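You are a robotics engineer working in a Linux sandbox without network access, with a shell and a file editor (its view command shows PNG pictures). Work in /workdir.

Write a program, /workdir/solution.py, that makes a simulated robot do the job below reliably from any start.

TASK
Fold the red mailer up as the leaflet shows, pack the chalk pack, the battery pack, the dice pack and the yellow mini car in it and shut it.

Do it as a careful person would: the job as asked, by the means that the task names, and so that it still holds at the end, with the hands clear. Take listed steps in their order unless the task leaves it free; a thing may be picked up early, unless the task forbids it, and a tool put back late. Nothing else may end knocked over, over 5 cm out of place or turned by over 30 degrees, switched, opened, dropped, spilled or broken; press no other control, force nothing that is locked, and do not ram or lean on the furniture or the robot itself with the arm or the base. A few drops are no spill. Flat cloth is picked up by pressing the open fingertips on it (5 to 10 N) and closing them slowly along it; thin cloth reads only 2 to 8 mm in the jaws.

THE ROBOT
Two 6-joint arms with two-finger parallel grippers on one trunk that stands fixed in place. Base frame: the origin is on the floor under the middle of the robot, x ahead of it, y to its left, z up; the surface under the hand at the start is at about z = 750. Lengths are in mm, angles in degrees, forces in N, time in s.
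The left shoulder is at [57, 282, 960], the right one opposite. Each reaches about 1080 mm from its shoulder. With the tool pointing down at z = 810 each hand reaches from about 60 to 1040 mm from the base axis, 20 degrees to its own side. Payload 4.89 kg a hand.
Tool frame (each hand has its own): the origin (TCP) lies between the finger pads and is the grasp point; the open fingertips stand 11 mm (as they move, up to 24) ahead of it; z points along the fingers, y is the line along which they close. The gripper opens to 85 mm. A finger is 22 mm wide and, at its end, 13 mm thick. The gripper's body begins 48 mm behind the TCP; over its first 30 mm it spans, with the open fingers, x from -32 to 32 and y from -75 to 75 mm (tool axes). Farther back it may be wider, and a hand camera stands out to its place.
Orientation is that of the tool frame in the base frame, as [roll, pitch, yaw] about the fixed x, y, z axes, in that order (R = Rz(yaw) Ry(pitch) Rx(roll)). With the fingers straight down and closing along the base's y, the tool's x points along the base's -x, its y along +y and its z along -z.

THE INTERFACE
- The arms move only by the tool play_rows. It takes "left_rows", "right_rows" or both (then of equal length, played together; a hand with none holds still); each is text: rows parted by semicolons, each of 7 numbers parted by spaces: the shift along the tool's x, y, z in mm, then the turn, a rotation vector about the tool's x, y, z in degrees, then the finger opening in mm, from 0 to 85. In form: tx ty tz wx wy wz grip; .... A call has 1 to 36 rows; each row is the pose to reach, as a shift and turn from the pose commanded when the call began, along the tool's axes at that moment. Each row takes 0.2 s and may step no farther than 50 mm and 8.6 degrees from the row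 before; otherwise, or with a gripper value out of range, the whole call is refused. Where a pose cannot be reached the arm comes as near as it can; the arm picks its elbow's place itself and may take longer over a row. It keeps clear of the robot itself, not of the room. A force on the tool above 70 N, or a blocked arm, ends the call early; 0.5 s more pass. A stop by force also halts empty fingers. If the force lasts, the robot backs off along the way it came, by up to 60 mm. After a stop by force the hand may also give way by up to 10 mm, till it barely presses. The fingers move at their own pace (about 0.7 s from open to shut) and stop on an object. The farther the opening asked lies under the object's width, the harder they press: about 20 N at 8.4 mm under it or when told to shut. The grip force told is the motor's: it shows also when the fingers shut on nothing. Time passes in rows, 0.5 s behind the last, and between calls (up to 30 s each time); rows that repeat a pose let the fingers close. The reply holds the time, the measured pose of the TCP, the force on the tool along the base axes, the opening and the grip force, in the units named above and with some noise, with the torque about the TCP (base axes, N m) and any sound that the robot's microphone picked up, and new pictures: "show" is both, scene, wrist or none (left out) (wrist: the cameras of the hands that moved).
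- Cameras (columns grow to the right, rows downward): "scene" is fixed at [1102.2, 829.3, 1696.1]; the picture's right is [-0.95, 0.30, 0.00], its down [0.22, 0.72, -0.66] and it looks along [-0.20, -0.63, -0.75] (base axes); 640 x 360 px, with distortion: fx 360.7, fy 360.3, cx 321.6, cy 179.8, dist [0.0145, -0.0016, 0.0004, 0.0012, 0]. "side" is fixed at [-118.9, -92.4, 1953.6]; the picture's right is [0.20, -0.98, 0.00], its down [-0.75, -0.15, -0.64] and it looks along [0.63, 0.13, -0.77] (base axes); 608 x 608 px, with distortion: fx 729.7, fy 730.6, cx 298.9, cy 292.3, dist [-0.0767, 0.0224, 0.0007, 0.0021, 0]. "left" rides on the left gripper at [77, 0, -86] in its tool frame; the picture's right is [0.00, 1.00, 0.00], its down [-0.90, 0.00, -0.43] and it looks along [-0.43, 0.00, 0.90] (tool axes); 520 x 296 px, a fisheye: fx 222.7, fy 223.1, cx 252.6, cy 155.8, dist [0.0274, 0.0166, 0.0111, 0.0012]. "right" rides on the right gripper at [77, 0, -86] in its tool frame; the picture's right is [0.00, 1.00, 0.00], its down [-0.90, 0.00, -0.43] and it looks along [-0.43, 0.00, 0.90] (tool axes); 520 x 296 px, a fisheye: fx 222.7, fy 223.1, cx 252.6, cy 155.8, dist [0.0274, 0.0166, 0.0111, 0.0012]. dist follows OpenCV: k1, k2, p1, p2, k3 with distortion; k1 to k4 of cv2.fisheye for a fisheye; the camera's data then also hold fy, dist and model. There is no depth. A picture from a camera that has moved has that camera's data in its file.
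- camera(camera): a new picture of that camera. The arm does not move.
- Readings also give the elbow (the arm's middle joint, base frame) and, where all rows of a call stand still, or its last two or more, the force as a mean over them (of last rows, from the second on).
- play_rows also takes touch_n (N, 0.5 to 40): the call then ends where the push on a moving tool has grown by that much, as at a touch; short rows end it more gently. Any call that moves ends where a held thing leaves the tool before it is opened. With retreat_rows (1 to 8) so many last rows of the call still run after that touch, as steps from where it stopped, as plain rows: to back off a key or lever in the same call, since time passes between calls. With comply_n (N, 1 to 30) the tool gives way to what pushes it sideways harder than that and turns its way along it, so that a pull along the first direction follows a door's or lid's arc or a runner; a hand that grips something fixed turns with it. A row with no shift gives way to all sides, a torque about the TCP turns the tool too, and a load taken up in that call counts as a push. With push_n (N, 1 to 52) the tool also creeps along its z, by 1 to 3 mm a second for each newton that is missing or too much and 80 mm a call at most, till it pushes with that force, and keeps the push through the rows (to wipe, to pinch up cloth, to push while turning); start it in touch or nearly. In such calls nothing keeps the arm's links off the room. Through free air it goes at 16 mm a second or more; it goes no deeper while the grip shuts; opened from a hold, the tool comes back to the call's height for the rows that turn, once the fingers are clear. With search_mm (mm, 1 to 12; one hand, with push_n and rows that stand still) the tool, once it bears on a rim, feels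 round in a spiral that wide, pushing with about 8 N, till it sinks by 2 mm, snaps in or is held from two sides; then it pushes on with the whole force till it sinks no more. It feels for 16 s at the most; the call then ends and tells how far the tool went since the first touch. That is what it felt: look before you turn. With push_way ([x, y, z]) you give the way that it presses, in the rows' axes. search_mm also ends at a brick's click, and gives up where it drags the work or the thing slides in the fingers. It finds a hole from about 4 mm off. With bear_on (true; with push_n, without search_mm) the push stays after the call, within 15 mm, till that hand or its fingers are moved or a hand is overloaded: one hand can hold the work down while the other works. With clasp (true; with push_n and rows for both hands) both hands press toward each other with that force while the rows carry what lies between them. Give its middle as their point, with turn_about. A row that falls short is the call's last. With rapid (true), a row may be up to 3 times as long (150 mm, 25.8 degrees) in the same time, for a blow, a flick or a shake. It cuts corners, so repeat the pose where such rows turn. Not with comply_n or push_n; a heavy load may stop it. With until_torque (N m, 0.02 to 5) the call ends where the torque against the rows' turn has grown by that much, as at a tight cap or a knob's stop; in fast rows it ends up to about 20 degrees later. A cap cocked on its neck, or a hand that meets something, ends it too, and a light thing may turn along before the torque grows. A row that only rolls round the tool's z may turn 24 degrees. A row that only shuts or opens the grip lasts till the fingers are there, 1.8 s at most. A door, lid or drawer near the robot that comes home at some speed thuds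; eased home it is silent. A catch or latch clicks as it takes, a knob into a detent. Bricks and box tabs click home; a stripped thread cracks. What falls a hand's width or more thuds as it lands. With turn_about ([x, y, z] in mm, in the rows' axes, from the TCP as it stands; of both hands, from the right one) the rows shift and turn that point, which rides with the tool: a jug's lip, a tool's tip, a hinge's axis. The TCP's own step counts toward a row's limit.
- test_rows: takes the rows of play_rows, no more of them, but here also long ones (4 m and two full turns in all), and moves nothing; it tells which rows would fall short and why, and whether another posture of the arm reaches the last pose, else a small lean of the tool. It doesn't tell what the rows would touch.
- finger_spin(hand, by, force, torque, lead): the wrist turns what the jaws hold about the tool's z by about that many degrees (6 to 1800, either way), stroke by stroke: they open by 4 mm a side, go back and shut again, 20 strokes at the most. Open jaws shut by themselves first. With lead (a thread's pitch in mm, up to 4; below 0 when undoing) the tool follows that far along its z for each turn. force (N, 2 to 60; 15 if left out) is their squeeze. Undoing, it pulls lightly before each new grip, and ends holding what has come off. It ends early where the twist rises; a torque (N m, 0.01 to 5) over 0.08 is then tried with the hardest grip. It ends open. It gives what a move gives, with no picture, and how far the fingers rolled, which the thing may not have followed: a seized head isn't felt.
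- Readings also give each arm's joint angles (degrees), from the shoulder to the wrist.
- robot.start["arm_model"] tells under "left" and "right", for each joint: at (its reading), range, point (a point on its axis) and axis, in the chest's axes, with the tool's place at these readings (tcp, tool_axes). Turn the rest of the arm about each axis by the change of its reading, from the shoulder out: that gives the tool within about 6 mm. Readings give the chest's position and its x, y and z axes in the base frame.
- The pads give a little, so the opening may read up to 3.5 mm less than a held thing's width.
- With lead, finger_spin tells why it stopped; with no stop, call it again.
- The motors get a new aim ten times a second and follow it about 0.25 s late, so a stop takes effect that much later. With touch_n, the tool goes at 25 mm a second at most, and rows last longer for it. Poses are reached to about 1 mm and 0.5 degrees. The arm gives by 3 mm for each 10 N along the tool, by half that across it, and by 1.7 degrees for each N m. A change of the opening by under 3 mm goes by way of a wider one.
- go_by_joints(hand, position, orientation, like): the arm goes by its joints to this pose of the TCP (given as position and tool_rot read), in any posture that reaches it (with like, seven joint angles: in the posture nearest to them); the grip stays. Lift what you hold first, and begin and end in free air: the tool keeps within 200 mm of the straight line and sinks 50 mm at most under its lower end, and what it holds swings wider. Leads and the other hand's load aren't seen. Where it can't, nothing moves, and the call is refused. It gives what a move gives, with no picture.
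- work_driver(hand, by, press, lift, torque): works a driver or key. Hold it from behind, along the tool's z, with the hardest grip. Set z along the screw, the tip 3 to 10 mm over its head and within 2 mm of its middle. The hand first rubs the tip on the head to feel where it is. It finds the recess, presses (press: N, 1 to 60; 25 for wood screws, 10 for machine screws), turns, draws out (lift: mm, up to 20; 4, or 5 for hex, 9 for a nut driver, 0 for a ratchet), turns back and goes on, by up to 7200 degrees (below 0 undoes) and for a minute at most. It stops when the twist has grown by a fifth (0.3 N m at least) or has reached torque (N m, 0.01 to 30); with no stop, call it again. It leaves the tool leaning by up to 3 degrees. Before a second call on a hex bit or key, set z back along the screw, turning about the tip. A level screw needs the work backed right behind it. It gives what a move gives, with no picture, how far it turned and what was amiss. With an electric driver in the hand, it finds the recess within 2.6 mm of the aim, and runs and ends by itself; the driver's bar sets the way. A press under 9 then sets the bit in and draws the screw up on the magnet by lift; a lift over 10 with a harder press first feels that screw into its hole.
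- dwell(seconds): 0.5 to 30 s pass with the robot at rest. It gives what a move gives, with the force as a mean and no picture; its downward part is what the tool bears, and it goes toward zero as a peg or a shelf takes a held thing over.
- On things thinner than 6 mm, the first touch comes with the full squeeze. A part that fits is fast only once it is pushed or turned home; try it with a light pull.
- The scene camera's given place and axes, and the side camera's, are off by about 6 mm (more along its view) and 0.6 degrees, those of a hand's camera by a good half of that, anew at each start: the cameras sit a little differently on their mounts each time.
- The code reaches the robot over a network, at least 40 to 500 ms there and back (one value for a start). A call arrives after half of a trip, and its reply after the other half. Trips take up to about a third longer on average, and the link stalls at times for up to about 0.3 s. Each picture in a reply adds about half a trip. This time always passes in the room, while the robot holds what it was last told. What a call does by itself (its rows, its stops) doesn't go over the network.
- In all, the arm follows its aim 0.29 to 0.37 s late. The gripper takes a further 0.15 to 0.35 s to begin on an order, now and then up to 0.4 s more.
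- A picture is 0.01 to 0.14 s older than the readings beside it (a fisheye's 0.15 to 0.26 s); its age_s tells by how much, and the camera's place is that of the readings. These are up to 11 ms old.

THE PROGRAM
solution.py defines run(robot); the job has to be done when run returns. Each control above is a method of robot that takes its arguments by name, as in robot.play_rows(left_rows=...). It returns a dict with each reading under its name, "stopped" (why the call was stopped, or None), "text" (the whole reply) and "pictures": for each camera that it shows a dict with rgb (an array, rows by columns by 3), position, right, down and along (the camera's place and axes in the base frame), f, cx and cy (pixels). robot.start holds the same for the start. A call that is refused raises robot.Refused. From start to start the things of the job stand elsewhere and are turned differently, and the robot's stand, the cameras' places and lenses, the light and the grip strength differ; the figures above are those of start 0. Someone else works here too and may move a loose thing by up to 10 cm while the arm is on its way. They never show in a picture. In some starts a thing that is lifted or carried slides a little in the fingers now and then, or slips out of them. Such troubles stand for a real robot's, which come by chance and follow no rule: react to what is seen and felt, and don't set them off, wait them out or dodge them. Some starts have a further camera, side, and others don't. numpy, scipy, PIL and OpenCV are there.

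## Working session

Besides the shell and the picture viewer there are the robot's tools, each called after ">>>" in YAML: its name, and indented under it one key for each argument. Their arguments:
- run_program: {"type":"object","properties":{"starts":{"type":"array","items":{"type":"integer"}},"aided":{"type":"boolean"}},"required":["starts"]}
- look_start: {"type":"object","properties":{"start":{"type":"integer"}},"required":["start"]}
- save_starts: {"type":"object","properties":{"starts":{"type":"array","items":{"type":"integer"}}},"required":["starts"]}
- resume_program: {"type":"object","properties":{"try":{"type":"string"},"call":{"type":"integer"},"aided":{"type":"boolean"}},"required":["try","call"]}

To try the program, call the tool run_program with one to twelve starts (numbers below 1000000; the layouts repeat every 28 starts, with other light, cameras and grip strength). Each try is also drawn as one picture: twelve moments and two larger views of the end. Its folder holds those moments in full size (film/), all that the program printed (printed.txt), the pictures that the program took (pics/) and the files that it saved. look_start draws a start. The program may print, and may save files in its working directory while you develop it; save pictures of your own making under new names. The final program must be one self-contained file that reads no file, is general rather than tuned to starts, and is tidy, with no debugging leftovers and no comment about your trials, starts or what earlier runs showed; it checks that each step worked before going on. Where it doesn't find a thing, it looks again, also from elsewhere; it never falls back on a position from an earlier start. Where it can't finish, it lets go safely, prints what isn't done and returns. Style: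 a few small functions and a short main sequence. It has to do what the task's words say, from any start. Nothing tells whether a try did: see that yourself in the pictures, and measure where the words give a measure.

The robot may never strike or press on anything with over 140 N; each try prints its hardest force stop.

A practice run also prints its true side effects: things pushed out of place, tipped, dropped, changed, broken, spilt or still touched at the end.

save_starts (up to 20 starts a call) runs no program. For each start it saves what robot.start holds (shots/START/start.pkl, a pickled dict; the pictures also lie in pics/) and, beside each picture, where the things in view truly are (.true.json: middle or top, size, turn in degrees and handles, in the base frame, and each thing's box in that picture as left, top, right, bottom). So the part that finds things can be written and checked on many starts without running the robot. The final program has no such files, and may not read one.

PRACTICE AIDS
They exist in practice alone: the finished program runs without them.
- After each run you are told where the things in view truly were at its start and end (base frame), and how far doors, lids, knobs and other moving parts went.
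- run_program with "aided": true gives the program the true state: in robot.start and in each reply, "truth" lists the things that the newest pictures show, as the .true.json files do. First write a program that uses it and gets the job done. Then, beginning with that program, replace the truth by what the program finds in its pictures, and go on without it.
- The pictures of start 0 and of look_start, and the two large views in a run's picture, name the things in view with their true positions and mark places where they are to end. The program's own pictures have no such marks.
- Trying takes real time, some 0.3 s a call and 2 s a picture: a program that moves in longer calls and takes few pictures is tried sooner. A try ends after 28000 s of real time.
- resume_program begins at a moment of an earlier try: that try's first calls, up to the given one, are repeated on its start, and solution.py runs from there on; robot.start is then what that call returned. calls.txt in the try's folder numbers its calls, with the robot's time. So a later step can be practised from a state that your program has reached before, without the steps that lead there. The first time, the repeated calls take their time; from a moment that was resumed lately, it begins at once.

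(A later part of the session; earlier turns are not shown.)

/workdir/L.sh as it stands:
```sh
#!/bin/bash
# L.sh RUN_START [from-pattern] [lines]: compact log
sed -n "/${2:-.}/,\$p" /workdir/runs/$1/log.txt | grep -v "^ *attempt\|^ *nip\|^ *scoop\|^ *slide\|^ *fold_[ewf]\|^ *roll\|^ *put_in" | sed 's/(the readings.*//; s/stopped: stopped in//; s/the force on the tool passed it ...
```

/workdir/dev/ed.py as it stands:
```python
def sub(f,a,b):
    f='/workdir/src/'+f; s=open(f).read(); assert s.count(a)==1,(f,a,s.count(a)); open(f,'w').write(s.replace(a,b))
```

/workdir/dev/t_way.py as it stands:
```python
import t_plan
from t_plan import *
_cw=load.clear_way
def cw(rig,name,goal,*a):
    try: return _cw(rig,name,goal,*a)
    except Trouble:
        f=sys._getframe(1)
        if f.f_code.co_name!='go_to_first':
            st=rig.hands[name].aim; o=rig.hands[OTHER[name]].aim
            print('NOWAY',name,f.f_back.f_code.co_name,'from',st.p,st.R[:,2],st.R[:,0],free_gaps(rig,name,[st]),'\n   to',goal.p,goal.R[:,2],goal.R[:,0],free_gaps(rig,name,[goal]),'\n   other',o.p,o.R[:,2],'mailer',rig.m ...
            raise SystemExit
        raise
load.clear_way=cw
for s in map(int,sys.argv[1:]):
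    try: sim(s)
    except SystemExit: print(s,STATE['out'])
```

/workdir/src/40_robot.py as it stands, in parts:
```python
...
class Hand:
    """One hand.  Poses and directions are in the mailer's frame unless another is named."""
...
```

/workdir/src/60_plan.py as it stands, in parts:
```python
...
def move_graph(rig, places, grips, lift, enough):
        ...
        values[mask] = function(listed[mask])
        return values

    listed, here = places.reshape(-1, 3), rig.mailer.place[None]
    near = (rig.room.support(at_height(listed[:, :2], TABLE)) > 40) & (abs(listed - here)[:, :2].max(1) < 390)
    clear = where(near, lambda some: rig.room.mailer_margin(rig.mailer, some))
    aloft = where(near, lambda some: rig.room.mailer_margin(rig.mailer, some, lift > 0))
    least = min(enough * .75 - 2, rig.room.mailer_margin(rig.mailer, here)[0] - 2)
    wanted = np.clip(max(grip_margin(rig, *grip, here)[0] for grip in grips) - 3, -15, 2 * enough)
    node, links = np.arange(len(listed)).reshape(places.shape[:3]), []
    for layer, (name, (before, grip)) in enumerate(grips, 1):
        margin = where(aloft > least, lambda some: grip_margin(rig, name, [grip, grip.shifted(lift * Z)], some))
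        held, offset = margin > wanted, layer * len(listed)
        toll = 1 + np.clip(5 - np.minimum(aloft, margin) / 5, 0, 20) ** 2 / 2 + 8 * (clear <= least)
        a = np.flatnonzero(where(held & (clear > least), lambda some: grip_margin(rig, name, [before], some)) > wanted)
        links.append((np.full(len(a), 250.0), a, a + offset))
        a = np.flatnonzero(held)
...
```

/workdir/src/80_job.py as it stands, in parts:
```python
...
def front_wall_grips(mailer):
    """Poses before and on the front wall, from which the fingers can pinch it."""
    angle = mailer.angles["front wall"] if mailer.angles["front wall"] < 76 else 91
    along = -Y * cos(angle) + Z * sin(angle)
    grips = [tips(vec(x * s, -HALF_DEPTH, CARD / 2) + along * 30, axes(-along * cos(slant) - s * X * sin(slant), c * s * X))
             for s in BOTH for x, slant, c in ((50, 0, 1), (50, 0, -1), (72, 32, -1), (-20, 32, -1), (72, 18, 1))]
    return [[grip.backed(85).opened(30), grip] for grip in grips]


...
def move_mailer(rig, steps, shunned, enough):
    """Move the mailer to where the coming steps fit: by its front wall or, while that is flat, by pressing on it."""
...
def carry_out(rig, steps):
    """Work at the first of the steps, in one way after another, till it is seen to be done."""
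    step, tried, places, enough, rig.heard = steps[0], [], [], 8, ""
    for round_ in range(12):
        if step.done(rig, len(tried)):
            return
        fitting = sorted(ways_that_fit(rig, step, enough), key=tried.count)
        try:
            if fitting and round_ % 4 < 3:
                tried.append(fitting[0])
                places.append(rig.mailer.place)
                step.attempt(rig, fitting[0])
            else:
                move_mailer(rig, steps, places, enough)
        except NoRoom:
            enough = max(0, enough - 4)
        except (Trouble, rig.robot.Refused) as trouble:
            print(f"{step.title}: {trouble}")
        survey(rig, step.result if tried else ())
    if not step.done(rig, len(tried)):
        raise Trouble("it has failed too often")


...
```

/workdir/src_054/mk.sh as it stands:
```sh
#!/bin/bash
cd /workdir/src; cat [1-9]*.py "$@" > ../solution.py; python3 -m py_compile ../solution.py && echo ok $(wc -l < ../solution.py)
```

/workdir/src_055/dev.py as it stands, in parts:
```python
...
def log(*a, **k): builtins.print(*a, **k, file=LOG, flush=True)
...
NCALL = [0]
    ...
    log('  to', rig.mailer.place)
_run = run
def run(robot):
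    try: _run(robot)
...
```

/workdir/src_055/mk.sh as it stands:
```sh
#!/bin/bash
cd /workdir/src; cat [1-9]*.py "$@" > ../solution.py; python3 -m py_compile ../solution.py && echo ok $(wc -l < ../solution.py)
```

```bash
cd /workdir/dev; export OMP_NUM_THREADS=1; cat > /tmp/e.py <<'E'
from ed import sub
sub('80_job.py','(72, 18, 1))]','(72, 20, 1))]')
sub('60_plan.py','-15, 2 * enough)','-15, 2.75 * enough - 6)')
E
PYTHONPATH=. python /tmp/e.py; timeout 550 python t_way.py 14
```

```text
14 [340. 437. -83.] edge 140 {l3} ->[420. 517. -83.] 0l13 !1 there is no room for it !1 there is no room for it {r4^ r6^} ->[440. 397. -23.] {r6} ->[460. 397. -23.] 1l18 2r13 {l2} ->[360. 297.  67.] 3l38 {l7} ->[360. 337. 247.] 4l19 5l18 6r20 7r32 8l20 {r0} ->[480. 397. 317.] 9l18 10l40 11l40 12l40 13l40 14l18 cpu 156 sim 1096 mem 152
```

```bash
cd /workdir/dev; cat > /tmp/e.py <<'E'
from ed import sub
sub('80_job.py','''    step, tried, places, enough, rig.heard = steps[0], [], [], 8, ""
    for round_ in range(12):
''','''    step, tried, places, patience, enough, rig.heard = steps[0], [], [], 3, 8, ""
    for _ in range(14):
''')
sub('80_job.py','''            if fitting and round_ % 4 < 3:
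                tried.append(fitting[0])
''','''            if fitting and len(tried) < patience:
                tried.append(fitting[0])
''')
sub('80_job.py','''            else:
                move_mailer(rig, steps, places, enough)
''','''            else:
                patience = len(tried) + 3
                move_mailer(rig, steps, places, enough)
''')
sub('dev.py','''_run = run
''','''_can = Hand.can_follow
def can_follow(self, path):
    ok = _can(self, path)
    if not ok: log('  veto', self.name, 'c%d' % NCALL[0])
    return ok
Hand.can_follow = can_follow
_run = run
''')
E
PYTHONPATH=. python /tmp/e.py; cd ../src; ./mk.sh dev.py; cd ..; rm -rf src_058; cp -r src src_058
```

```text
ok 2031
```

>>> run_program:
  starts: [58,39,40,14]
  aided: true

```text
start 58: the program ran to its end; ended at 1869 s after 946 calls; force stops 0; side effects: none; picture: runs/058_start58/film.png
truly, at the start (base frame, mm): red mailer middle [325.0, 569.0, 751.0], turned -87.0 degrees; chalk pack middle [409.0, 147.0, 767.0], turned -56.0 degrees; red mailer inside top [329.0, 569.0, 753.0], turned -87.0 degrees; battery pack middle [465.0, 189.0, 767.0], turned -50.0 degrees; dice pack middle [521.0, 232.0, 768.0], turned -43.0 degrees; yellow mini car middle [354.0, 104.0, 769.0], turned -59.0 degrees; goods board middle [437.0, 168.0, 754.0], turned -53.0 degrees; red mailer lid middle [495.0, 579.0, 751.0], turned to -0.0 degrees (shut 90.0, open 0.0); red mailer back wall middle [411.0, 574.0, 751.0], turned to -0.0 degrees (shut 90.0, open 0.0); red mailer tuck flap middle [576.0, 584.0, 751.0], turned to -0.0 degrees (shut 90.0, open 0.0); red mailer left lid wing middle [489.0, 692.0, 751.0], turned to 0.0 degrees (shut 90.0, open 0.0); red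 mailer right lid wing middle [503.0, 465.0, 751.0], turned to 0.0 degrees (shut 90.0, open 0.0); red mailer left back ear middle [402.0, 698.0, 751.0], turned to 0.0 degrees (shut 90.0, open 0.0); red mailer right back ear middle [417.0, 449.0, 751.0], turned to 0.0 degrees (shut 90.0, open 0.0); red mailer left outer wall middle [317.0, 702.0, 751.0], turned to -0.0 degrees (shut 90.0, open 0.0); red mailer right outer wall middle [333.0, 436.0, 751.0], turned to -0.0 degrees (shut 90.0, open 0.0)
truly, at the end (base frame, mm): red mailer right wall top middle [607.0, 381.0, 811.0], turned to 85.6 degrees (shut 90.0, open 0.0); red mailer left wall top middle [517.0, 560.0, 811.0], turned to 88.4 degrees (shut 90.0, open 0.0); red mailer right lid wing middle [602.0, 391.0, 787.0], turned to 97.4 degrees (shut 90.0, open 0.0); red mailer lid middle [562.0, 471.0, 808.0], turned to 91.1 degrees (shut 90.0, open 0.0); red mailer right inner wall middle [605.0, 385.0, 782.0], turned to 93.7 degrees (shut 90.0, open 0.0); red mailer right outer wall middle [608.0, 378.0, 781.0], turned to 89.5 degrees (shut 90.0, open 0.0); red mailer left lid wing middle [522.0, 551.0, 787.0], turned to 97.9 degrees (shut 90.0, open 0.0); red mailer front wall middle [511.0, 445.0, 781.0], turned to 89.1 degrees (shut 90.0, open 0.0); red mailer left inner wall middle [519.0, 557.0, 782.0], turned to 90.9 degrees (shut 90.0, open 0.0); red mailer left outer wall middle [515.0, 563.0, 781.0], turned to 89.5 degrees (shut 90.0, open 0.0); goods board middle [437.0, 168.0, 754.0], turned -53.0 degrees
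truly, parts that move: red mailer lid turns from 90 (shut) to 0 (open) degrees: -0 at the start, -37.4 to 91.1 on the way, 91.1 at the end; red mailer back wall turns from 90 (shut) to 0 (open) degrees: -0 at the start, -0 to 159 on the way, 91.3 at the end; red mailer tuck flap turns from 90 (shut) to 0 (open) degrees: -0 at the start, -0.5 to 116.3 on the way, 88.5 at the end; red mailer left lid wing turns from 90 (shut) to 0 (open) degrees: 0 at the start, -0.4 to 163.6 on the way, 97.9 at the end; red mailer right lid wing turns from 90 (shut) to 0 (open) degrees: 0 at the start, -7.5 to 162.9 on the way, 97.4 at the end; red mailer left back ear turns from 90 (shut) to 0 (open) degrees: 0 at the start, -72 to 146.8 on the way, 89.5 at the end; red mailer right back ear turns from 90 (shut) to 0 (open) degrees: 0 at the start, -72 to 162.6 on the way, 90.7 at the end; red mailer left outer wall turns from 90 (shut) to 0 (open) degrees: -0 at the start, -0 to 90.4 on the way, 89.5 at the end
fold the right ears: the left arm was stopped: stopped in row 7 (left hand): the arm was blocked; the commanded pose is now the measured one
fold the left lid wing: the right hand fell short
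shut the lid: the fingers do not get round the front wall
The mailer is folded, packed and shut.

start 39: the program ran to its end; ended at 2425 s after 1043 calls; force stops 1, the hardest at 70 N; side effects: none; picture: runs/058_start39/film.png
truly, at the start (base frame, mm): red mailer middle [354.0, 506.0, 751.0], turned -97.0 degrees; chalk pack middle [452.0, 175.0, 767.0], turned 82.0 degrees; red mailer inside top [358.0, 506.0, 753.0], turned -97.0 degrees; battery pack middle [382.0, 181.0, 767.0], turned 89.0 degrees; dice pack middle [312.0, 186.0, 768.0], turned 95.0 degrees; yellow mini car middle [522.0, 170.0, 769.0], turned 80.0 degrees; red mailer back wall middle [439.0, 496.0, 751.0], turned to -0.0 degrees (shut 90.0, open 0.0); red mailer lid middle [523.0, 485.0, 751.0], turned to -0.0 degrees (shut 90.0, open 0.0); red mailer left lid wing middle [537.0, 598.0, 751.0], turned to 0.0 degrees (shut 90.0, open 0.0); red mailer left back ear middle [453.0, 620.0, 751.0], turned to 0.0 degrees (shut 90.0, open 0.0); red mailer tuck flap middle [603.0, 475.0, 751.0], turned to -0.0 degrees (shut 90.0, open 0.0); red mailer left outer wall middle [370.0, 638.0, 751.0], turned to -0.0 degrees (shut 90.0, open 0.0); red mailer right lid wing middle [510.0, 372.0, 751.0], turned to 0.0 degrees (shut 90.0, open 0.0); red mailer right back ear middle [422.0, 372.0, 751.0], turned to 0.0 degrees (shut 90.0, open 0.0); red mailer left wall top middle [374.0, 671.0, 751.0], turned to 0.0 degrees (shut 90.0, open 0.0); red mailer left inner wall middle [378.0, 703.0, 751.0], turned to 0.0 degrees (shut 90.0, open 0.0)
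truly, at the end (base frame, mm): red mailer middle [389.0, 346.0, 751.0], turned -117.0 degrees; chalk pack middle [448.0, 152.0, 767.0], turned 87.0 degrees; red mailer inside top [392.0, 344.0, 753.0], turned -117.0 degrees; battery pack middle [378.0, 153.0, 767.0], turned 93.0 degrees; dice pack middle [308.0, 153.0, 768.0], turned 99.0 degrees; yellow mini car middle [518.0, 153.0, 769.0], turned 85.0 degrees; red mailer right lid wing middle [406.0, 235.0, 870.0], turned to 94.8 degrees (shut 90.0, open 0.0); red mailer tuck flap middle [494.0, 292.0, 934.0], turned to 0.1 degrees (shut 90.0, open 0.0); red mailer lid middle [464.0, 307.0, 860.0], turned to -19.0 degrees (shut 90.0, open 0.0); red mailer right wall top middle [343.0, 256.0, 810.0], turned to 90.9 degrees (shut 90.0, open 0.0); red mailer left lid wing middle [491.0, 400.0, 870.0], turned to 81.5 degrees (shut 90.0, open 0.0); red mailer right back ear middle [374.0, 241.0, 782.0], turned to 89.4 degrees (shut 90.0, open 0.0); red mailer right outer wall middle [342.0, 253.0, 781.0], turned to 89.5 degrees (shut 90.0, open 0.0); red mailer right inner wall middle [345.0, 260.0, 781.0], turned to 88.4 degrees (shut 90.0, open 0.0); red mailer left wall top middle [434.0, 435.0, 811.0], turned to 90.4 degrees (shut 90.0, open 0.0); red mailer right front ear middle [314.0, 271.0, 780.0], turned to 89.5 degrees (shut 90.0, open 0.0)
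truly, parts that move: red mailer back wall turns from 90 (shut) to 0 (open) degrees: -0 at the start, -0 to 159.3 on the way, 84.5 at the end; red mailer lid turns from 90 (shut) to 0 (open) degrees: -0 at the start, -36.2 to 29.1 on the way, -19 at the end; red mailer left lid wing turns from 90 (shut) to 0 (open) degrees: 0 at the start, -0.1 to 137.9 on the way, 81.5 at the end; red mailer left back ear turns from 90 (shut) to 0 (open) degrees: 0 at the start, -73.2 to 151.1 on the way, 89.4 at the end; red mailer tuck flap turns from 90 (shut) to 0 (open) degrees: -0 at the start, -0.9 to 0.1 on the way, 0.1 at the end; red mailer left outer wall turns from 90 (shut) to 0 (open) degrees: -0 at the start, -0.1 to 90.4 on the way, 89.5 at the end; red mailer right lid wing turns from 90 (shut) to 0 (open) degrees: 0 at the start, -6.8 to 159.1 on the way, 94.8 at the end; red mailer right back ear turns from 90 (shut) to 0 (open) degrees: 0 at the start, -41.5 to 158.1 on the way, 89.4 at the end
fold the right lid wing: the fingers do not get round the front wall
fold the right lid wing: the fingers do not get round the front wall
fold the right lid wing: the fingers do not get round the front wall
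fold the right lid wing: the fingers do not get round the front wall
fold the right lid wing: the fingers do not get round the front wall
fold the left lid wing: the right hand fell short
fold the left lid wing: the right hand fell short
fold the left lid wing: the right hand fell short
fold the left lid wing: the fingers do not get round the front wall
fold the left lid wing: the fingers do not get round the front wall
fold the left lid wing: the fingers do not get round the front wall
fold the left lid wing: the fingers do not get round the front wall
fold the left lid wing: the fingers do not get round the front wall
fold the left lid wing: the fingers do not get round the front wall
fold the left lid wing: the fingers do not get round the front wall
fold the left lid wing: the fingers do not get round the front wall
Giving up, as it has failed too often.  Not done: fold the left lid wing; crease the tuck flap; pack the chalk pack; pack the battery pack; pack the dice pack; pack the yellow mini car; shut the lid.

start 40: the program ran to its end; ended at 786 s after 347 calls; force stops 0; side effects: none; picture: runs/058_start40/film.png
truly, at the start (base frame, mm): red mailer middle [431.0, 515.0, 751.0], turned 48.0 degrees; chalk pack middle [564.0, 241.0, 767.0], turned -167.0 degrees; red mailer inside top [428.0, 518.0, 753.0], turned 48.0 degrees; battery pack middle [584.0, 174.0, 767.0], turned -160.0 degrees; dice pack middle [604.0, 107.0, 768.0], turned -154.0 degrees; yellow mini car middle [544.0, 308.0, 769.0], turned -170.0 degrees; goods board middle [574.0, 208.0, 754.0], turned -164.0 degrees; red mailer right front ear middle [577.0, 551.0, 751.0], turned to -0.0 degrees (shut 90.0, open 0.0); red mailer right outer wall middle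 [519.0, 614.0, 751.0], turned to -0.0 degrees (shut 90.0, open 0.0); red mailer right wall top middle [541.0, 638.0, 751.0], turned to 0.0 degrees (shut 90.0, open 0.0); red mailer right inner wall middle [563.0, 662.0, 751.0], turned to 0.0 degrees (shut 90.0, open 0.0); red mailer right back ear middle [451.0, 664.0, 751.0], turned to 0.0 degrees (shut 90.0, open 0.0); red mailer front wall middle [494.0, 458.0, 751.0], turned to 0.0 degrees (shut 90.0, open 0.0); red mailer back wall middle [366.0, 572.0, 751.0], turned to -0.0 degrees (shut 90.0, open 0.0); red mailer left front ear middle [410.0, 365.0, 751.0], turned to -0.0 degrees (shut 90.0, open 0.0); red mailer right lid wing middle [379.0, 714.0, 751.0], turned to 0.0 degrees (shut 90.0, open 0.0)
truly, at the end (base frame, mm): red mailer middle [353.0, 464.0, 751.0], turned 96.0 degrees; chalk pack middle [564.0, 241.0, 767.0], turned -167.0 degrees; red mailer inside top [349.0, 464.0, 753.0], turned 96.0 degrees; battery pack middle [584.0, 174.0, 767.0], turned -160.0 degrees; dice pack middle [604.0, 107.0, 768.0], turned -154.0 degrees; yellow mini car middle [544.0, 308.0, 769.0], turned -170.0 degrees; red mailer right lid wing middle [275.0, 570.0, 865.0], turned to -0.0 degrees (shut 90.0, open 0.0); red mailer tuck flap middle [271.0, 455.0, 943.0], turned to 1.3 degrees (shut 90.0, open 0.0); red mailer right front ear middle [379.0, 566.0, 784.0], turned to 93.2 degrees (shut 90.0, open 0.0); red mailer lid middle [288.0, 457.0, 864.0], turned to -14.6 degrees (shut 90.0, open 0.0); red mailer right back ear middle [312.0, 561.0, 779.0], turned to 87.8 degrees (shut 90.0, open 0.0); red mailer right wall top middle [335.0, 629.0, 752.0], turned to 0.4 degrees (shut 90.0, open 0.0); red mailer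 right inner wall middle [331.0, 661.0, 752.0], turned to -0.1 degrees (shut 90.0, open 0.0); red mailer right outer wall middle [338.0, 597.0, 752.0], turned to 0.0 degrees (shut 90.0, open 0.0); red mailer front wall middle [415.0, 471.0, 780.0], turned to 78.8 degrees (shut 90.0, open 0.0); red mailer left lid wing middle [300.0, 344.0, 865.0], turned to -1.3 degrees (shut 90.0, open 0.0)
truly, parts that move: red mailer right front ear turns from 90 (shut) to 0 (open) degrees: -0 at the start, -72.4 to 158.8 on the way, 93.2 at the end; red mailer right outer wall turns from 90 (shut) to 0 (open) degrees: -0 at the start, -0 to 0.5 on the way, 0 at the end; red mailer right wall top turns from 90 (shut) to 0 (open) degrees: 0 at the start, 0 to 0.5 on the way, 0.4 at the end; red mailer right inner wall turns from 90 (shut) to 0 (open) degrees: 0 at the start, -0.1 to 0 on the way, -0.1 at the end; red mailer right back ear turns from 90 (shut) to 0 (open) degrees: 0 at the start, -41.9 to 149.9 on the way, 87.8 at the end; red mailer front wall turns from 90 (shut) to 0 (open) degrees: 0 at the start, 0 to 159.1 on the way, 78.8 at the end; red mailer back wall turns from 90 (shut) to 0 (open) degrees: -0 at the start, -0 to 159.4 on the way, 92.4 at the end; red mailer left front ear turns from 90 (shut) to 0 (open) degrees: -0 at the start, -72.4 to -0 on the way, -25.3 at the end
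Giving up, as the mailer cannot be made out.  Not done: fold the left ears; roll the left side wall; roll the right side wall; fold the right lid wing; fold the left lid wing; crease the tuck flap; pack the chalk pack; pack the battery pack; pack the dice pack; pack the yellow mini car; shut the lid.

start 14: the program ran to its end; ended at 1848 s after 1097 calls; force stops 1, the hardest at 70 N; side effects: none; picture: runs/058_start14/film.png
truly, at the start (base frame, mm): red mailer middle [340.0, 437.0, 751.0], turned -83.0 degrees; chalk pack middle [597.0, 168.0, 767.0], turned 71.0 degrees; red mailer inside top [344.0, 437.0, 753.0], turned -83.0 degrees; battery pack middle [530.0, 187.0, 767.0], turned 78.0 degrees; dice pack middle [463.0, 205.0, 768.0], turned 84.0 degrees; yellow mini car middle [665.0, 149.0, 769.0], turned 69.0 degrees; red mailer back wall middle [425.0, 448.0, 751.0], turned to -0.0 degrees (shut 90.0, open 0.0); red mailer lid middle [509.0, 458.0, 751.0], turned to -0.0 degrees (shut 90.0, open 0.0); red mailer left lid wing middle [496.0, 571.0, 751.0], turned to 0.0 degrees (shut 90.0, open 0.0); red mailer left back ear middle [408.0, 571.0, 751.0], turned to 0.0 degrees (shut 90.0, open 0.0); goods board middle [564.0, 177.0, 754.0], turned 75.0 degrees; red mailer tuck flap middle [589.0, 468.0, 751.0], turned to -0.0 degrees (shut 90.0, open 0.0); red mailer left outer wall middle [323.0, 569.0, 751.0], turned to -0.0 degrees (shut 90.0, open 0.0); red mailer right lid wing middle [524.0, 345.0, 751.0], turned to 0.0 degrees (shut 90.0, open 0.0); red mailer right back ear middle [439.0, 323.0, 751.0], turned to 0.0 degrees (shut 90.0, open 0.0); red mailer left wall top middle [319.0, 601.0, 751.0], turned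 to 0.0 degrees (shut 90.0, open 0.0)
truly, at the end (base frame, mm): red mailer middle [440.0, 405.0, 752.0], turned -37.0 degrees; red mailer left wall top middle [359.0, 464.0, 810.0], turned to 91.2 degrees (shut 90.0, open 0.0); red mailer right wall top middle [520.0, 345.0, 810.0], turned to 95.0 degrees (shut 90.0, open 0.0); red mailer lid middle [440.0, 405.0, 808.0], turned to 91.1 degrees (shut 90.0, open 0.0); red mailer front wall middle [406.0, 359.0, 781.0], turned to 89.0 degrees (shut 90.0, open 0.0); red mailer tuck flap middle [408.0, 361.0, 780.0], turned to 88.5 degrees (shut 90.0, open 0.0); red mailer left lid wing middle [369.0, 458.0, 787.0], turned to 98.7 degrees (shut 90.0, open 0.0); red mailer right inner wall middle [518.0, 347.0, 781.0], turned to 85.3 degrees (shut 90.0, open 0.0); red mailer right outer wall middle [523.0, 343.0, 781.0], turned to 89.6 degrees (shut 90.0, open 0.0); red mailer left inner wall middle [362.0, 462.0, 781.0], turned to 88.1 degrees (shut 90.0, open 0.0); red mailer left outer wall middle [357.0, 466.0, 781.0], turned to 89.5 degrees (shut 90.0, open 0.0); red mailer back wall middle [473.0, 449.0, 781.0], turned to 91.3 degrees (shut 90.0, open 0.0); goods board middle [579.0, 177.0, 754.0], turned 71.0 degrees
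truly, parts that move: red mailer back wall turns from 90 (shut) to 0 (open) degrees: -0 at the start, -0 to 160 on the way, 91.3 at the end; red mailer lid turns from 90 (shut) to 0 (open) degrees: -0 at the start, -36.5 to 91.1 on the way, 91.1 at the end; red mailer left lid wing turns from 90 (shut) to 0 (open) degrees: 0 at the start, -0.2 to 164.8 on the way, 98.7 at the end; red mailer left back ear turns from 90 (shut) to 0 (open) degrees: 0 at the start, -75.5 to 149.3 on the way, 89.5 at the end; red mailer tuck flap turns from 90 (shut) to 0 (open) degrees: -0 at the start, -1 to 111.5 on the way, 88.5 at the end; red mailer left outer wall turns from 90 (shut) to 0 (open) degrees: -0 at the start, -0.1 to 90.4 on the way, 89.5 at the end; red mailer right lid wing turns from 90 (shut) to 0 (open) degrees: 0 at the start, -0.5 to 164.6 on the way, 97.2 at the end; red mailer right back ear turns from 90 (shut) to 0 (open) degrees: 0 at the start, -43.1 to 146.7 on the way, 89.5 at the end
raise the front wall: the mailer has moved
raise the front wall: the left arm was stopped: stopped in row 5 (right hand): the force on the tool passed its limit at 70 N (the readings are from after the stop); the commanded pose is now the measured one
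raise the front wall: the right hand fell short
fold the left lid wing: the right hand fell short
The mailer is folded, packed and shut.
```

```bash
cd /workdir; for s in 58 39; do echo == $s; ./L.sh 058_start$s . 150 170 | grep -v "move_mailer #\|search #\|fold_back #" | cut -c1-170; done
```

```text
== 58
RAISE THE FRONT WALL way 98 left c21 t46
 survey #11 c71 [330. 570. -88.] .93 fw=48 ERR [ 1.7 2.5 -0.3] TRUE fw=48
MOVE c71 t148
 survey #13 c87 [450. 550. -78.] .96 ERR [ 1.4 0.8 -0.3] TRUE 
  to [409.7 509.5 -38.3]
 survey #15 c107 [411. 510. -38.] .93 ERR [-0.5 1.6 -0.3] TRUE 
FOLD THE BACK WALL way 30 left c107 t247
 survey #20 c156 [412. 508. -37.] .93 bw=95 l=-18 rbe=-45 lbe=-44 ERR [ 3. 2.3 -0.5] TRUE bw=94 l=-17 rbe=-41 lbe=-41
MOVE c156 t357
  to [352.  468.3  82.5]
 survey #22 c175 [353. 470. 82.] .87 ERR [-0.3 1.1 0.4] TRUE 
FOLD THE FRONT WALL way 4 left c175 t433
  veto left c198
  veto left c198
  veto left c198
  veto left c198
  veto left c198
  veto left c198
 survey #25 c204 [353. 471. 83.] .82 fw=94 rfe=-38 lfe=-43 ERR [ 1.4 2.8 -0.3] TRUE fw=95 bw=85 rfe=-41 lfe=-41
FOLD THE RIGHT EARS way 4 left c204 t516
  TROUBLE the left arm was  row 7 (left hand): the arm was blocked; the commanded pose is now the measured one c237
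  veto left c237
 survey #29 c244 [361. 473. 78.] .91 rfe=93 rbe=88 fw=88 bw=91 ERR [2.1 2.8 0.2] TRUE fw=88 bw=92 rfe=90 rbe=95
MOVE c244 t615
  to [661.1 292.8 -81.8]
 survey #31 c265 [662. 294. -82.] .97 ERR [ 2.3 -0.3 0.4] TRUE rbe=95
FOLD THE LEFT EARS way 0 left c265 t698
 survey #35 c301 [664. 295. -82.] .96 lfe=88 lbe=84 fw=88 bw=85 ERR [ 2.2 1.1 -0. ] TRUE fw=88 bw=86 rbe=95 lfe=89 lbe=86
ROLL THE LEFT SIDE WALL way 0 left c301 t765
   heard: click, click
 survey #41 c362 [665. 295. -82.] .92 low=87 lwt=97 liw=91 ERR [3. 0.8 0. ] TRUE rbe=95 low=90 lwt=92 liw=88
MOVE c362 t869
  to [385.  514.8 -92. ]
 survey #43 c380 [388. 513. -92.] .94 ERR [ 3.2 0.7 -0.4] TRUE rbe=95
ROLL THE RIGHT SIDE WALL way 1 right c380 t942
   heard: click, click
 survey #49 c441 [388. 513. -92.] .86 row=88 rwt=93 riw=88 ERR [ 1.8 -0.3 -0. ] TRUE row=90 rwt=85 riw=94
FOLD THE RIGHT LID WING way 1 right c441 t1047
 survey #52 c469 [392. 515. -93.] .91 rlw=95 l=-21 ERR [ 4. 0.7 -0.1] TRUE l=-19 rlw=98
MOVE c469 t1112
  veto left c469
  to [312.  394.7 -93.1]
 survey #54 c486 [314. 394. -93.] .94 ERR [ 2.6 2.3 -0.9] TRUE 
FOLD THE LEFT LID WING way 0 left c486 t1180
  veto left c495
  TROUBLE the right hand fell short c509
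  veto left c509
  veto left c509
  veto left c509
  veto left c509
  veto left c509
  veto left c509
 survey #57 c516 [316. 394. -92.] .94 llw=99 l=-20 ERR [ 1.9 3. -0.4] TRUE l=-19 llw=98
MOVE c516 t1272
  to [455.9 454.  -72.4]
 survey #59 c534 [460. 451. -73.] .91 ERR [3. 1.1 0.4] TRUE 
CREASE THE TUCK FLAP way 4 left c534 t1339
 fold_tuck #61 c548 [460. 449. -73.] .77 l=-18 tf=4 ERR [ 2.5 -0.8 0.5] TRUE l=-18
 survey #62 c564 [460. 450. -73.] .88 tf=59 l=-20 ERR [2.9 0.2 0.4] TRUE l=-19 tf=59
PACK THE CHALK PACK way 1 left c569 t1407
 survey #70 c603 [460. 451. -73.] .89 ERR [2.9 1.3 0.2] TRUE 
PACK THE BATTERY PACK way 1 left c610 t1475
 survey #78 c641 [460. 452. -73.] .90 ERR [2.8 1.7 0.2] TRUE 
PACK THE DICE PACK way 1 left c648 t1537
 survey #89 c689 [460. 452. -73.] .88 ERR [3. 1.8 0.3] TRUE 
PACK THE YELLOW MINI CAR way 1 left c696 t1611
 survey #98 c728 [460. 452. -73.] .87 ERR [2.9 1.8 0.3] TRUE 
MOVE c730 t1667
  TROUBLE the fingers do not get round the front wall
 survey #101 c745 [460. 452. -73.] .86 ERR [3.1 0.6 0.3] TRUE 
MOVE c745 t1723
  to [560.1 471.6 -62.7]
 survey #103 c761 [565. 472. -63.] .91 ERR [ 3.6 1.4 -0.2] TRUE 
SHUT THE LID way 0 left c761 t1785
 shut_lid #105 c775 [564. 472. -63.] .76 l=-18 ERR [ 2.7 0. -0.2] TRUE l=-19
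  snap 782 [561. 472. -63.] fw=91 l=52 tf=58 rlw=97 llw=98
  snap 787 [561. 472. -63.] fw=91 l=52 tf=116 rlw=97 llw=98
  snap 792 [561. 472. -63.] fw=91 l=65 tf=110 rlw=97 llw=98
  snap 797 [561. 472. -63.] fw=91 l=66 tf=105 rlw=97 llw=98
  snap 803 [561. 472. -63.] fw=89 l=91 tf=88 rlw=97 llw=98
 survey #106 c814 [565. 471. -63.] .91 bw=92 l=93 tf=85 ERR [ 3.3 0.5 -0.2] TRUE bw=91 l=91 tf=88
END cpu 365 mem 178
== 39
RAISE THE FRONT WALL way 96 left c27 t67
  veto left c94
 survey #13 c101 [ 362. 506. -101.] .96 fw=48 ERR [ 1.7 0.3 -0.3] TRUE fw=48
MOVE c101 t194
 survey #15 c119 [482. 507. -81.] .98 ERR [ 0.7 -0.4 -0.4] TRUE 
 survey #17 c136 [482. 506. -51.] .97 ERR [ 0.6 -0. -0.2] TRUE 
  to [521.7 466.3   8.7]
 survey #19 c154 [522. 465. 9.] .97 ERR [ 0.4 1.3 -0.4] TRUE 
FOLD THE BACK WALL way 18 left c154 t329
 survey #24 c204 [523. 463. 9.] .92 bw=93 l=-16 rbe=-42 lbe=-43 ERR [ 0.7 1.2 -0.8] TRUE bw=94 l=-17 rbe=-42 lbe=-42
MOVE c204 t445
  to [342.7 503.2  99.2]
 survey #26 c225 [343. 505. 99.] .91 ERR [ 0.3 -1.3 0.1] TRUE 
FOLD THE FRONT WALL way 0 left c225 t524
 survey #29 c254 [344. 506. 99.] .90 fw=94 rfe=-38 lfe=-39 ERR [ 0.3 -0.3 0.2] TRUE fw=94 rfe=-38 lfe=-38
FOLD THE RIGHT EARS way 0 left c254 t614
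  veto left c284
  veto left c284
  veto left c284
 survey #33 c292 [349. 506. 98.] .87 rfe=91 rbe=88 fw=85 bw=93 ERR [ 1.7 -0.2 0.3] TRUE fw=85 bw=92 rfe=92 rbe=92
MOVE c292 t706
  to [628.7 345.8 -71.7]
 survey #35 c313 [629. 344. -72.] .94 ERR [1. 1.3 0.2] TRUE 
FOLD THE LEFT EARS way 4 left c313 t789
 survey #39 c348 [628. 343. -72.] .94 lfe=89 lbe=86 fw=74 bw=87 ERR [1.5 0.6 0.2] TRUE fw=87 bw=88 lfe=89 lbe=88
ROLL THE LEFT SIDE WALL way 4 left c348 t860
   heard: click, click
 survey #45 c407 [628. 341. -72.] .92 low=88 lwt=93 liw=88 ERR [0.5 0.4 0.3] TRUE fw=87 low=90 lwt=94 liw=86
ROLL THE RIGHT SIDE WALL way 1 right c407 t966
   heard: click, click
 survey #51 c467 [630. 341. -72.] .90 row=89 rwt=94 riw=88 ERR [ 0.9 -0.7 0.2] TRUE fw=87 row=90 rwt=92 riw=88
MOVE c467 t1076
  TROUBLE the fingers do not get round the front wall
 survey #53 c480 [631. 341. -72.] .91 ERR [0.3 0.9 0.2] TRUE fw=87
MOVE c480 t1130
  TROUBLE the fingers do not get round the front wall
 survey #55 c493 [633. 340. -72.] .89 ERR [0.5 0.2 0.2] TRUE fw=87
MOVE c493 t1177
  TROUBLE the fingers do not get round the front wall
 survey #57 c506 [633. 340. -72.] .90 ERR [1.6 0.1 0.1] TRUE fw=87
MOVE c506 t1223
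  TROUBLE the fingers do not get round the front wall
 survey #59 c519 [633. 340. -72.] .90 ERR [0.7 0.2 0. ] TRUE fw=87
MOVE c519 t1270
  TROUBLE the fingers do not get round the front wall
 survey #61 c532 [634. 340. -72.] .90 ERR [ 1. 0.7 -0.1] TRUE fw=87
MOVE c532 t1316
 survey #63 c550 [405. 420. -81.] .82 ERR [ 1.3 0.5 -0.4] TRUE fw=88
  to [354.  399.7 -82.1]
 survey #65 c566 [346. 398. -82.] .86 ERR [ 1.5 0.8 -0. ] TRUE fw=88
FOLD THE RIGHT LID WING way 1 right c566 t1414
 survey #68 c594 [351. 401. -81.] .88 rlw=88 l=-19 ERR [2.5 1.1 0. ] TRUE fw=88 l=-19 rlw=94
FOLD THE RIGHT LID WING way 1 right c594 t1480
 survey #71 c623 [355. 403. -80.] .88 rlw=90 l=-20 ERR [2.5 0.7 0.2] TRUE fw=88 l=-19 rlw=96
FOLD THE LEFT LID WING way 0 left c623 t1549
  TROUBLE the right hand fell short c643
 survey #74 c651 [371. 384. -88.] .83 llw=57 l=-18 ERR [ 1.7 1.2 -0.4] TRUE fw=88 l=-18 llw=50
FOLD THE LEFT LID WING way 0 left c651 t1617
  TROUBLE the right hand fell short c674
  veto left c674
  veto left c674
 survey #77 c681 [383. 374. -97.] .87 llw=77 l=-19 ERR [ 1.9 0. -0.5] TRUE fw=88 l=-19 llw=77
MOVE c681 t1704
  to [362.9 374.  -87.5]
 survey #79 c698 [361. 374. -88.] .84 llw=78 l=-17 ERR [ 3.3 -0.3 0.2] TRUE fw=88 l=-18 llw=76
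FOLD THE LEFT LID WING way 0 left c698 t1766
  TROUBLE the right hand fell short c723
  veto left c723
  veto left c723
  veto left c723
 survey #82 c731 [373. 365. -97.] .81 llw=79 l=-20 ERR [ 2.9 -0.6 0.4] TRUE fw=88 l=-19 llw=77
FOLD THE LEFT LID WING way 0 left c731 t1865
 survey #85 c760 [ 382. 356. -106.] .91 llw=81 l=-20 ERR [ 1.9 -0.8 0.2] TRUE fw=88 l=-19 llw=82
FOLD THE LEFT LID WING way 0 left c760 t1941
 survey #88 c788 [ 389. 344. -116.] .93 llw=82 l=-20 ERR [ 2. -1.5 0.4] TRUE fw=88 l=-19 llw=82
MOVE c788 t2010
  TROUBLE the fingers do not get round the front wall
 survey #90 c802 [ 389. 345. -116.] .86 llw=81 l=-19 ERR [ 2.3 -0.6 0.1] TRUE fw=88 l=-19 llw=82
MOVE c802 t2065
  TROUBLE the fingers do not get round the front wall
 survey #92 c815 [ 389. 346. -116.] .86 llw=80 l=-19 ERR [ 2.3 -0.4 -0.1] TRUE fw=88 l=-19 llw=82
MOVE c815 t2117
  TROUBLE the fingers do not get round the front wall
 survey #94 c828 [ 389. 346. -116.] .86 llw=81 l=-19 ERR [ 2.3 -0.5 -0.3] TRUE fw=88 l=-19 llw=82
MOVE c828 t2167
  TROUBLE the fingers do not get round the front wall
 survey #96 c841 [ 389. 345. -116.] .85 llw=81 l=-18 ERR [ 2.3 -0.6 -0.3] TRUE fw=88 l=-19 llw=82
MOVE c841 t2217
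  TROUBLE the fingers do not get round the front wall
 survey #98 c854 [ 390. 345. -117.] .86 llw=80 l=-19 ERR [ 1.7 -0.8 0.5] TRUE fw=88 l=-19 llw=82
MOVE c854 t2268
  TROUBLE the fingers do not get round the front wall
 survey #100 c867 [ 390. 345. -117.] .85 llw=80 l=-19 ERR [2. 0.1 0.3] TRUE fw=88 l=-19 llw=82
MOVE c867 t2318
  TROUBLE the fingers do not get round the front wall
 survey #102 c880 [ 390. 345. -117.] .86 llw=80 l=-18 ERR [ 1.4 -0.7 0. ] TRUE fw=88 l=-19 llw=82
MOVE c880 t2371
  TROUBLE the fingers do not get round the front wall
 survey #104 c893 [ 390. 345. -117.] .86 llw=80 l=-19 ERR [ 1.5 -0.7 -0.1] TRUE fw=88 l=-19 llw=82
END cpu 623 mem 177
```

```bash
cd /workdir; for s in 40 14; do echo == $s; ./L.sh 058_start$s . 150 170 | grep -v "move_mailer #\|search #\|fold_back #\|snap\|veto" | cut -c1-160; done
```

```text
== 40
RAISE THE FRONT WALL way 36 left c24 t60
 survey #11 c75 [427. 517. 50.] .98 fw=50 ERR [ 0.1 0.7 -0.5] TRUE fw=51
MOVE c75 t171
  to [467.1 576.7  19.5]
 survey #13 c96 [467. 576. 20.] .97 ERR [-0.1 0.5 -0.4] TRUE 
FOLD THE BACK WALL way 20 left c96 t237
 survey #18 c146 [467. 576. 20.] .93 bw=92 l=-16 rbe=-43 lbe=-44 ERR [-1. 0.1 -0.2] TRUE bw=94 l=-18 lbe=-42
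MOVE c146 t365
  to [367.  456.1  89.8]
 survey #20 c166 [366. 457. 90.] .86 ERR [ 0.2 -0.2 -0.2] TRUE 
FOLD THE FRONT WALL way 0 left c166 t443
 survey #23 c193 [365. 457. 90.] .82 fw=95 rfe=-42 lfe=-42 ERR [0.3 0.2 0. ] TRUE fw=95 rfe=-41 lfe=-41
FOLD THE RIGHT EARS way 0 left c193 t538
 survey #27 c232 [361. 456. 93.] .90 rfe=90 rbe=88 fw=82 bw=90 ERR [-0.8 -0.4 -0.4] TRUE fw=81 bw=91 rfe=93 rbe=88
MOVE c232 t654
  to [381.2 395.6 262.6]
 survey #29 c254 [381. 396. 263.] .31 ERR [ 29.2 -68.4 166.6] TRUE lfe=-25
 survey #30 c260 [381. 396. 263.] .39 ERR [ 29.2 -68.4 166.6] TRUE lfe=-25
 survey #31 c266 [381. 396. 263.] .27 ERR [ 28.2 -68.4 166.6] TRUE lfe=-25
 survey #32 c272 [381. 396. 263.] .36 ERR [ 28.2 -68.4 166.6] TRUE lfe=-25
END cpu 146 mem 173
== 14
MOVE c26 t63
 drag #8 c41 [336. 453. -83.] .97 ERR [ 0.9 -0.5 0.3] TRUE 
 drag #9 c49 [335. 465. -82.] .97 ERR [1.5 0.2 0.1] TRUE 
  TROUBLE the mailer has moved
 survey #10 c56 [335. 465. -82.] .97 ERR [ 1.5 -0. 0.1] TRUE 
MOVE c56 t119
 drag #12 c70 [335. 476. -82.] .97 ERR [ 1.3 -0.5 0.3] TRUE 
 drag #13 c79 [351. 494. -82.] .98 ERR [ 0.8 -1. -0.4] TRUE 
 drag #14 c87 [387. 518. -86.] .97 ERR [ 1. -0.3 -0.3] TRUE 
 drag #15 c95 [404. 521. -87.] .96 ERR [ 0.6 -0.7 0.3] TRUE 
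 drag #16 c103 [410. 523. -87.] .96 ERR [ 0.9 -0.8 0. ] TRUE 
  to [409.9 523.2 -87. ]
 survey #17 c109 [410. 523. -87.] .98 ERR [ 1.1 -0.7 0. ] TRUE 
RAISE THE FRONT WALL way 88 left c109 t191
  TROUBLE the left arm was  row 5 (right hand):  70 N 
 survey #21 c149 [415. 523. -89.] .97 ERR [ 1.2 -0.8 0.5] TRUE 
RAISE THE FRONT WALL way 90 left c149 t252
  TROUBLE the right hand fell short c150
 survey #22 c156 [415. 523. -88.] .98 ERR [ 1.3 -0.8 0.5] TRUE 
RAISE THE FRONT WALL way 92 left c156 t271
 survey #27 c206 [419. 523. -90.] .98 fw=47 ERR [0.4 1.1 0.8] TRUE fw=48
MOVE c206 t349
  TROUBLE there is no room for it
 survey #28 c212 [420. 522. -90.] .97 ERR [0.7 0.3 0.6] TRUE 
MOVE c212 t368
  TROUBLE there is no room for it
 survey #29 c218 [420. 522. -90.] .97 ERR [ 0.9 -0.1 0.5] TRUE 
MOVE c218 t385
 survey #31 c234 [421. 521. -80.] .97 ERR [-0. 0.3 0.5] TRUE 
 survey #33 c252 [440. 442. -40.] .97 ERR [ 0.3 -0.9 -0.4] TRUE 
  to [459.9 401.9 -20.5]
 survey #35 c274 [460. 402. -20.] .97 ERR [ 0.7 -0.6 0.5] TRUE 
FOLD THE BACK WALL way 24 left c274 t536
 survey #40 c323 [459. 402. -20.] .94 bw=94 l=-18 rbe=-45 lbe=-45 ERR [ 1.1 1. -0.2] TRUE bw=94 l=-18 lbe=-43
FOLD THE FRONT WALL way 13 right c323 t636
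 survey #43 c350 [459. 402. -20.] .95 fw=94 rfe=-36 lfe=-37 ERR [ 0.3 -1. 0.6] TRUE fw=94 bw=85 rfe=-37 lfe=-37
MOVE c350 t705
  to [359.3 302.   59.6]
 survey #45 c368 [360. 302. 60.] .80 ERR [ 0.2 -0. -0.3] TRUE rfe=-23
FOLD THE RIGHT EARS way 2 left c368 t763
 survey #49 c409 [361. 302. 60.] .92 rfe=88 rbe=88 fw=87 bw=90 ERR [ 1.1 -0.1 -0.2] TRUE fw=87 bw=91 rfe=90 rbe=86
MOVE c409 t857
  to [381.1 381.9 259.8]
 survey #51 c431 [382. 381. 260.] .91 ERR [ 0.6 0.8 -0.2] TRUE lfe=-22
FOLD THE LEFT EARS way 0 left c431 t942
 survey #55 c467 [382. 380. 260.] .97 lfe=88 lbe=86 fw=86 bw=87 ERR [ 1.2 0.4 -0.3] TRUE fw=87 bw=87 lfe=89 lbe=87
ROLL THE LEFT SIDE WALL way 0 left c467 t1007
   heard: click, click
 survey #61 c528 [382. 380. 260.] .95 low=88 lwt=96 liw=89 ERR [ 1.2 -0.1 -0.4] TRUE low=90 lwt=94 liw=86
ROLL THE RIGHT SIDE WALL way 1 right c528 t1105
   heard: click, click
 survey #67 c588 [383. 380. 260.] .92 row=87 rwt=94 riw=88 ERR [ 0.9 -1. -0.4] TRUE row=90 rwt=89 riw=90
FOLD THE RIGHT LID WING way 1 right c588 t1210
 survey #70 c616 [385. 380. 260.] .92 rlw=96 l=-19 ERR [ 1.1 -1.3 0.6] TRUE l=-20 rlw=99
MOVE c616 t1270
  to [345.1 339.7 279.6]
 survey #72 c636 [353. 345. 283.] .91 ERR [1. 0.3 0.5] TRUE 
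FOLD THE LEFT LID WING way 0 left c636 t1334
  TROUBLE the right hand fell short c659
 survey #75 c666 [355. 345. 283.] .95 llw=98 l=-21 ERR [ 1. -0.5 0.6] TRUE l=-20 llw=99
MOVE c666 t1418
  to [435.  405.5 322.6]
 survey #77 c685 [435. 406. 323.] .87 ERR [ 1.3 -0.4 0.6] TRUE 
CREASE THE TUCK FLAP way 4 left c685 t1488
 fold_tuck #79 c699 [435. 405. 323.] .82 l=-25 ERR [ 1.3 -0.6 0.5] TRUE l=-19
 survey #80 c715 [435. 406. 322.] .86 tf=57 l=-22 ERR [ 1.1 -0.4 0.4] TRUE l=-19 tf=58
PACK THE CHALK PACK way 0 left c720 t1550
 survey #87 c751 [437. 408. 324.] .87 ERR [ 0.8 -0.2 -0.2] TRUE 
PACK THE BATTERY PACK way 0 left c758 t1607
 survey #95 c789 [437. 408. 324.] .85 ERR [ 0.7 -0.4 -0.2] TRUE 
PACK THE DICE PACK way 0 left c793 t1661
 survey #102 c824 [437. 408. 324.] .85 ERR [ 0.6 -0.4 -0.2] TRUE 
PACK THE YELLOW MINI CAR way 0 left c831 t1717
 survey #111 c864 [438. 407. 324.] .89 ERR [-0.7 0.7 -0.2] TRUE 
```

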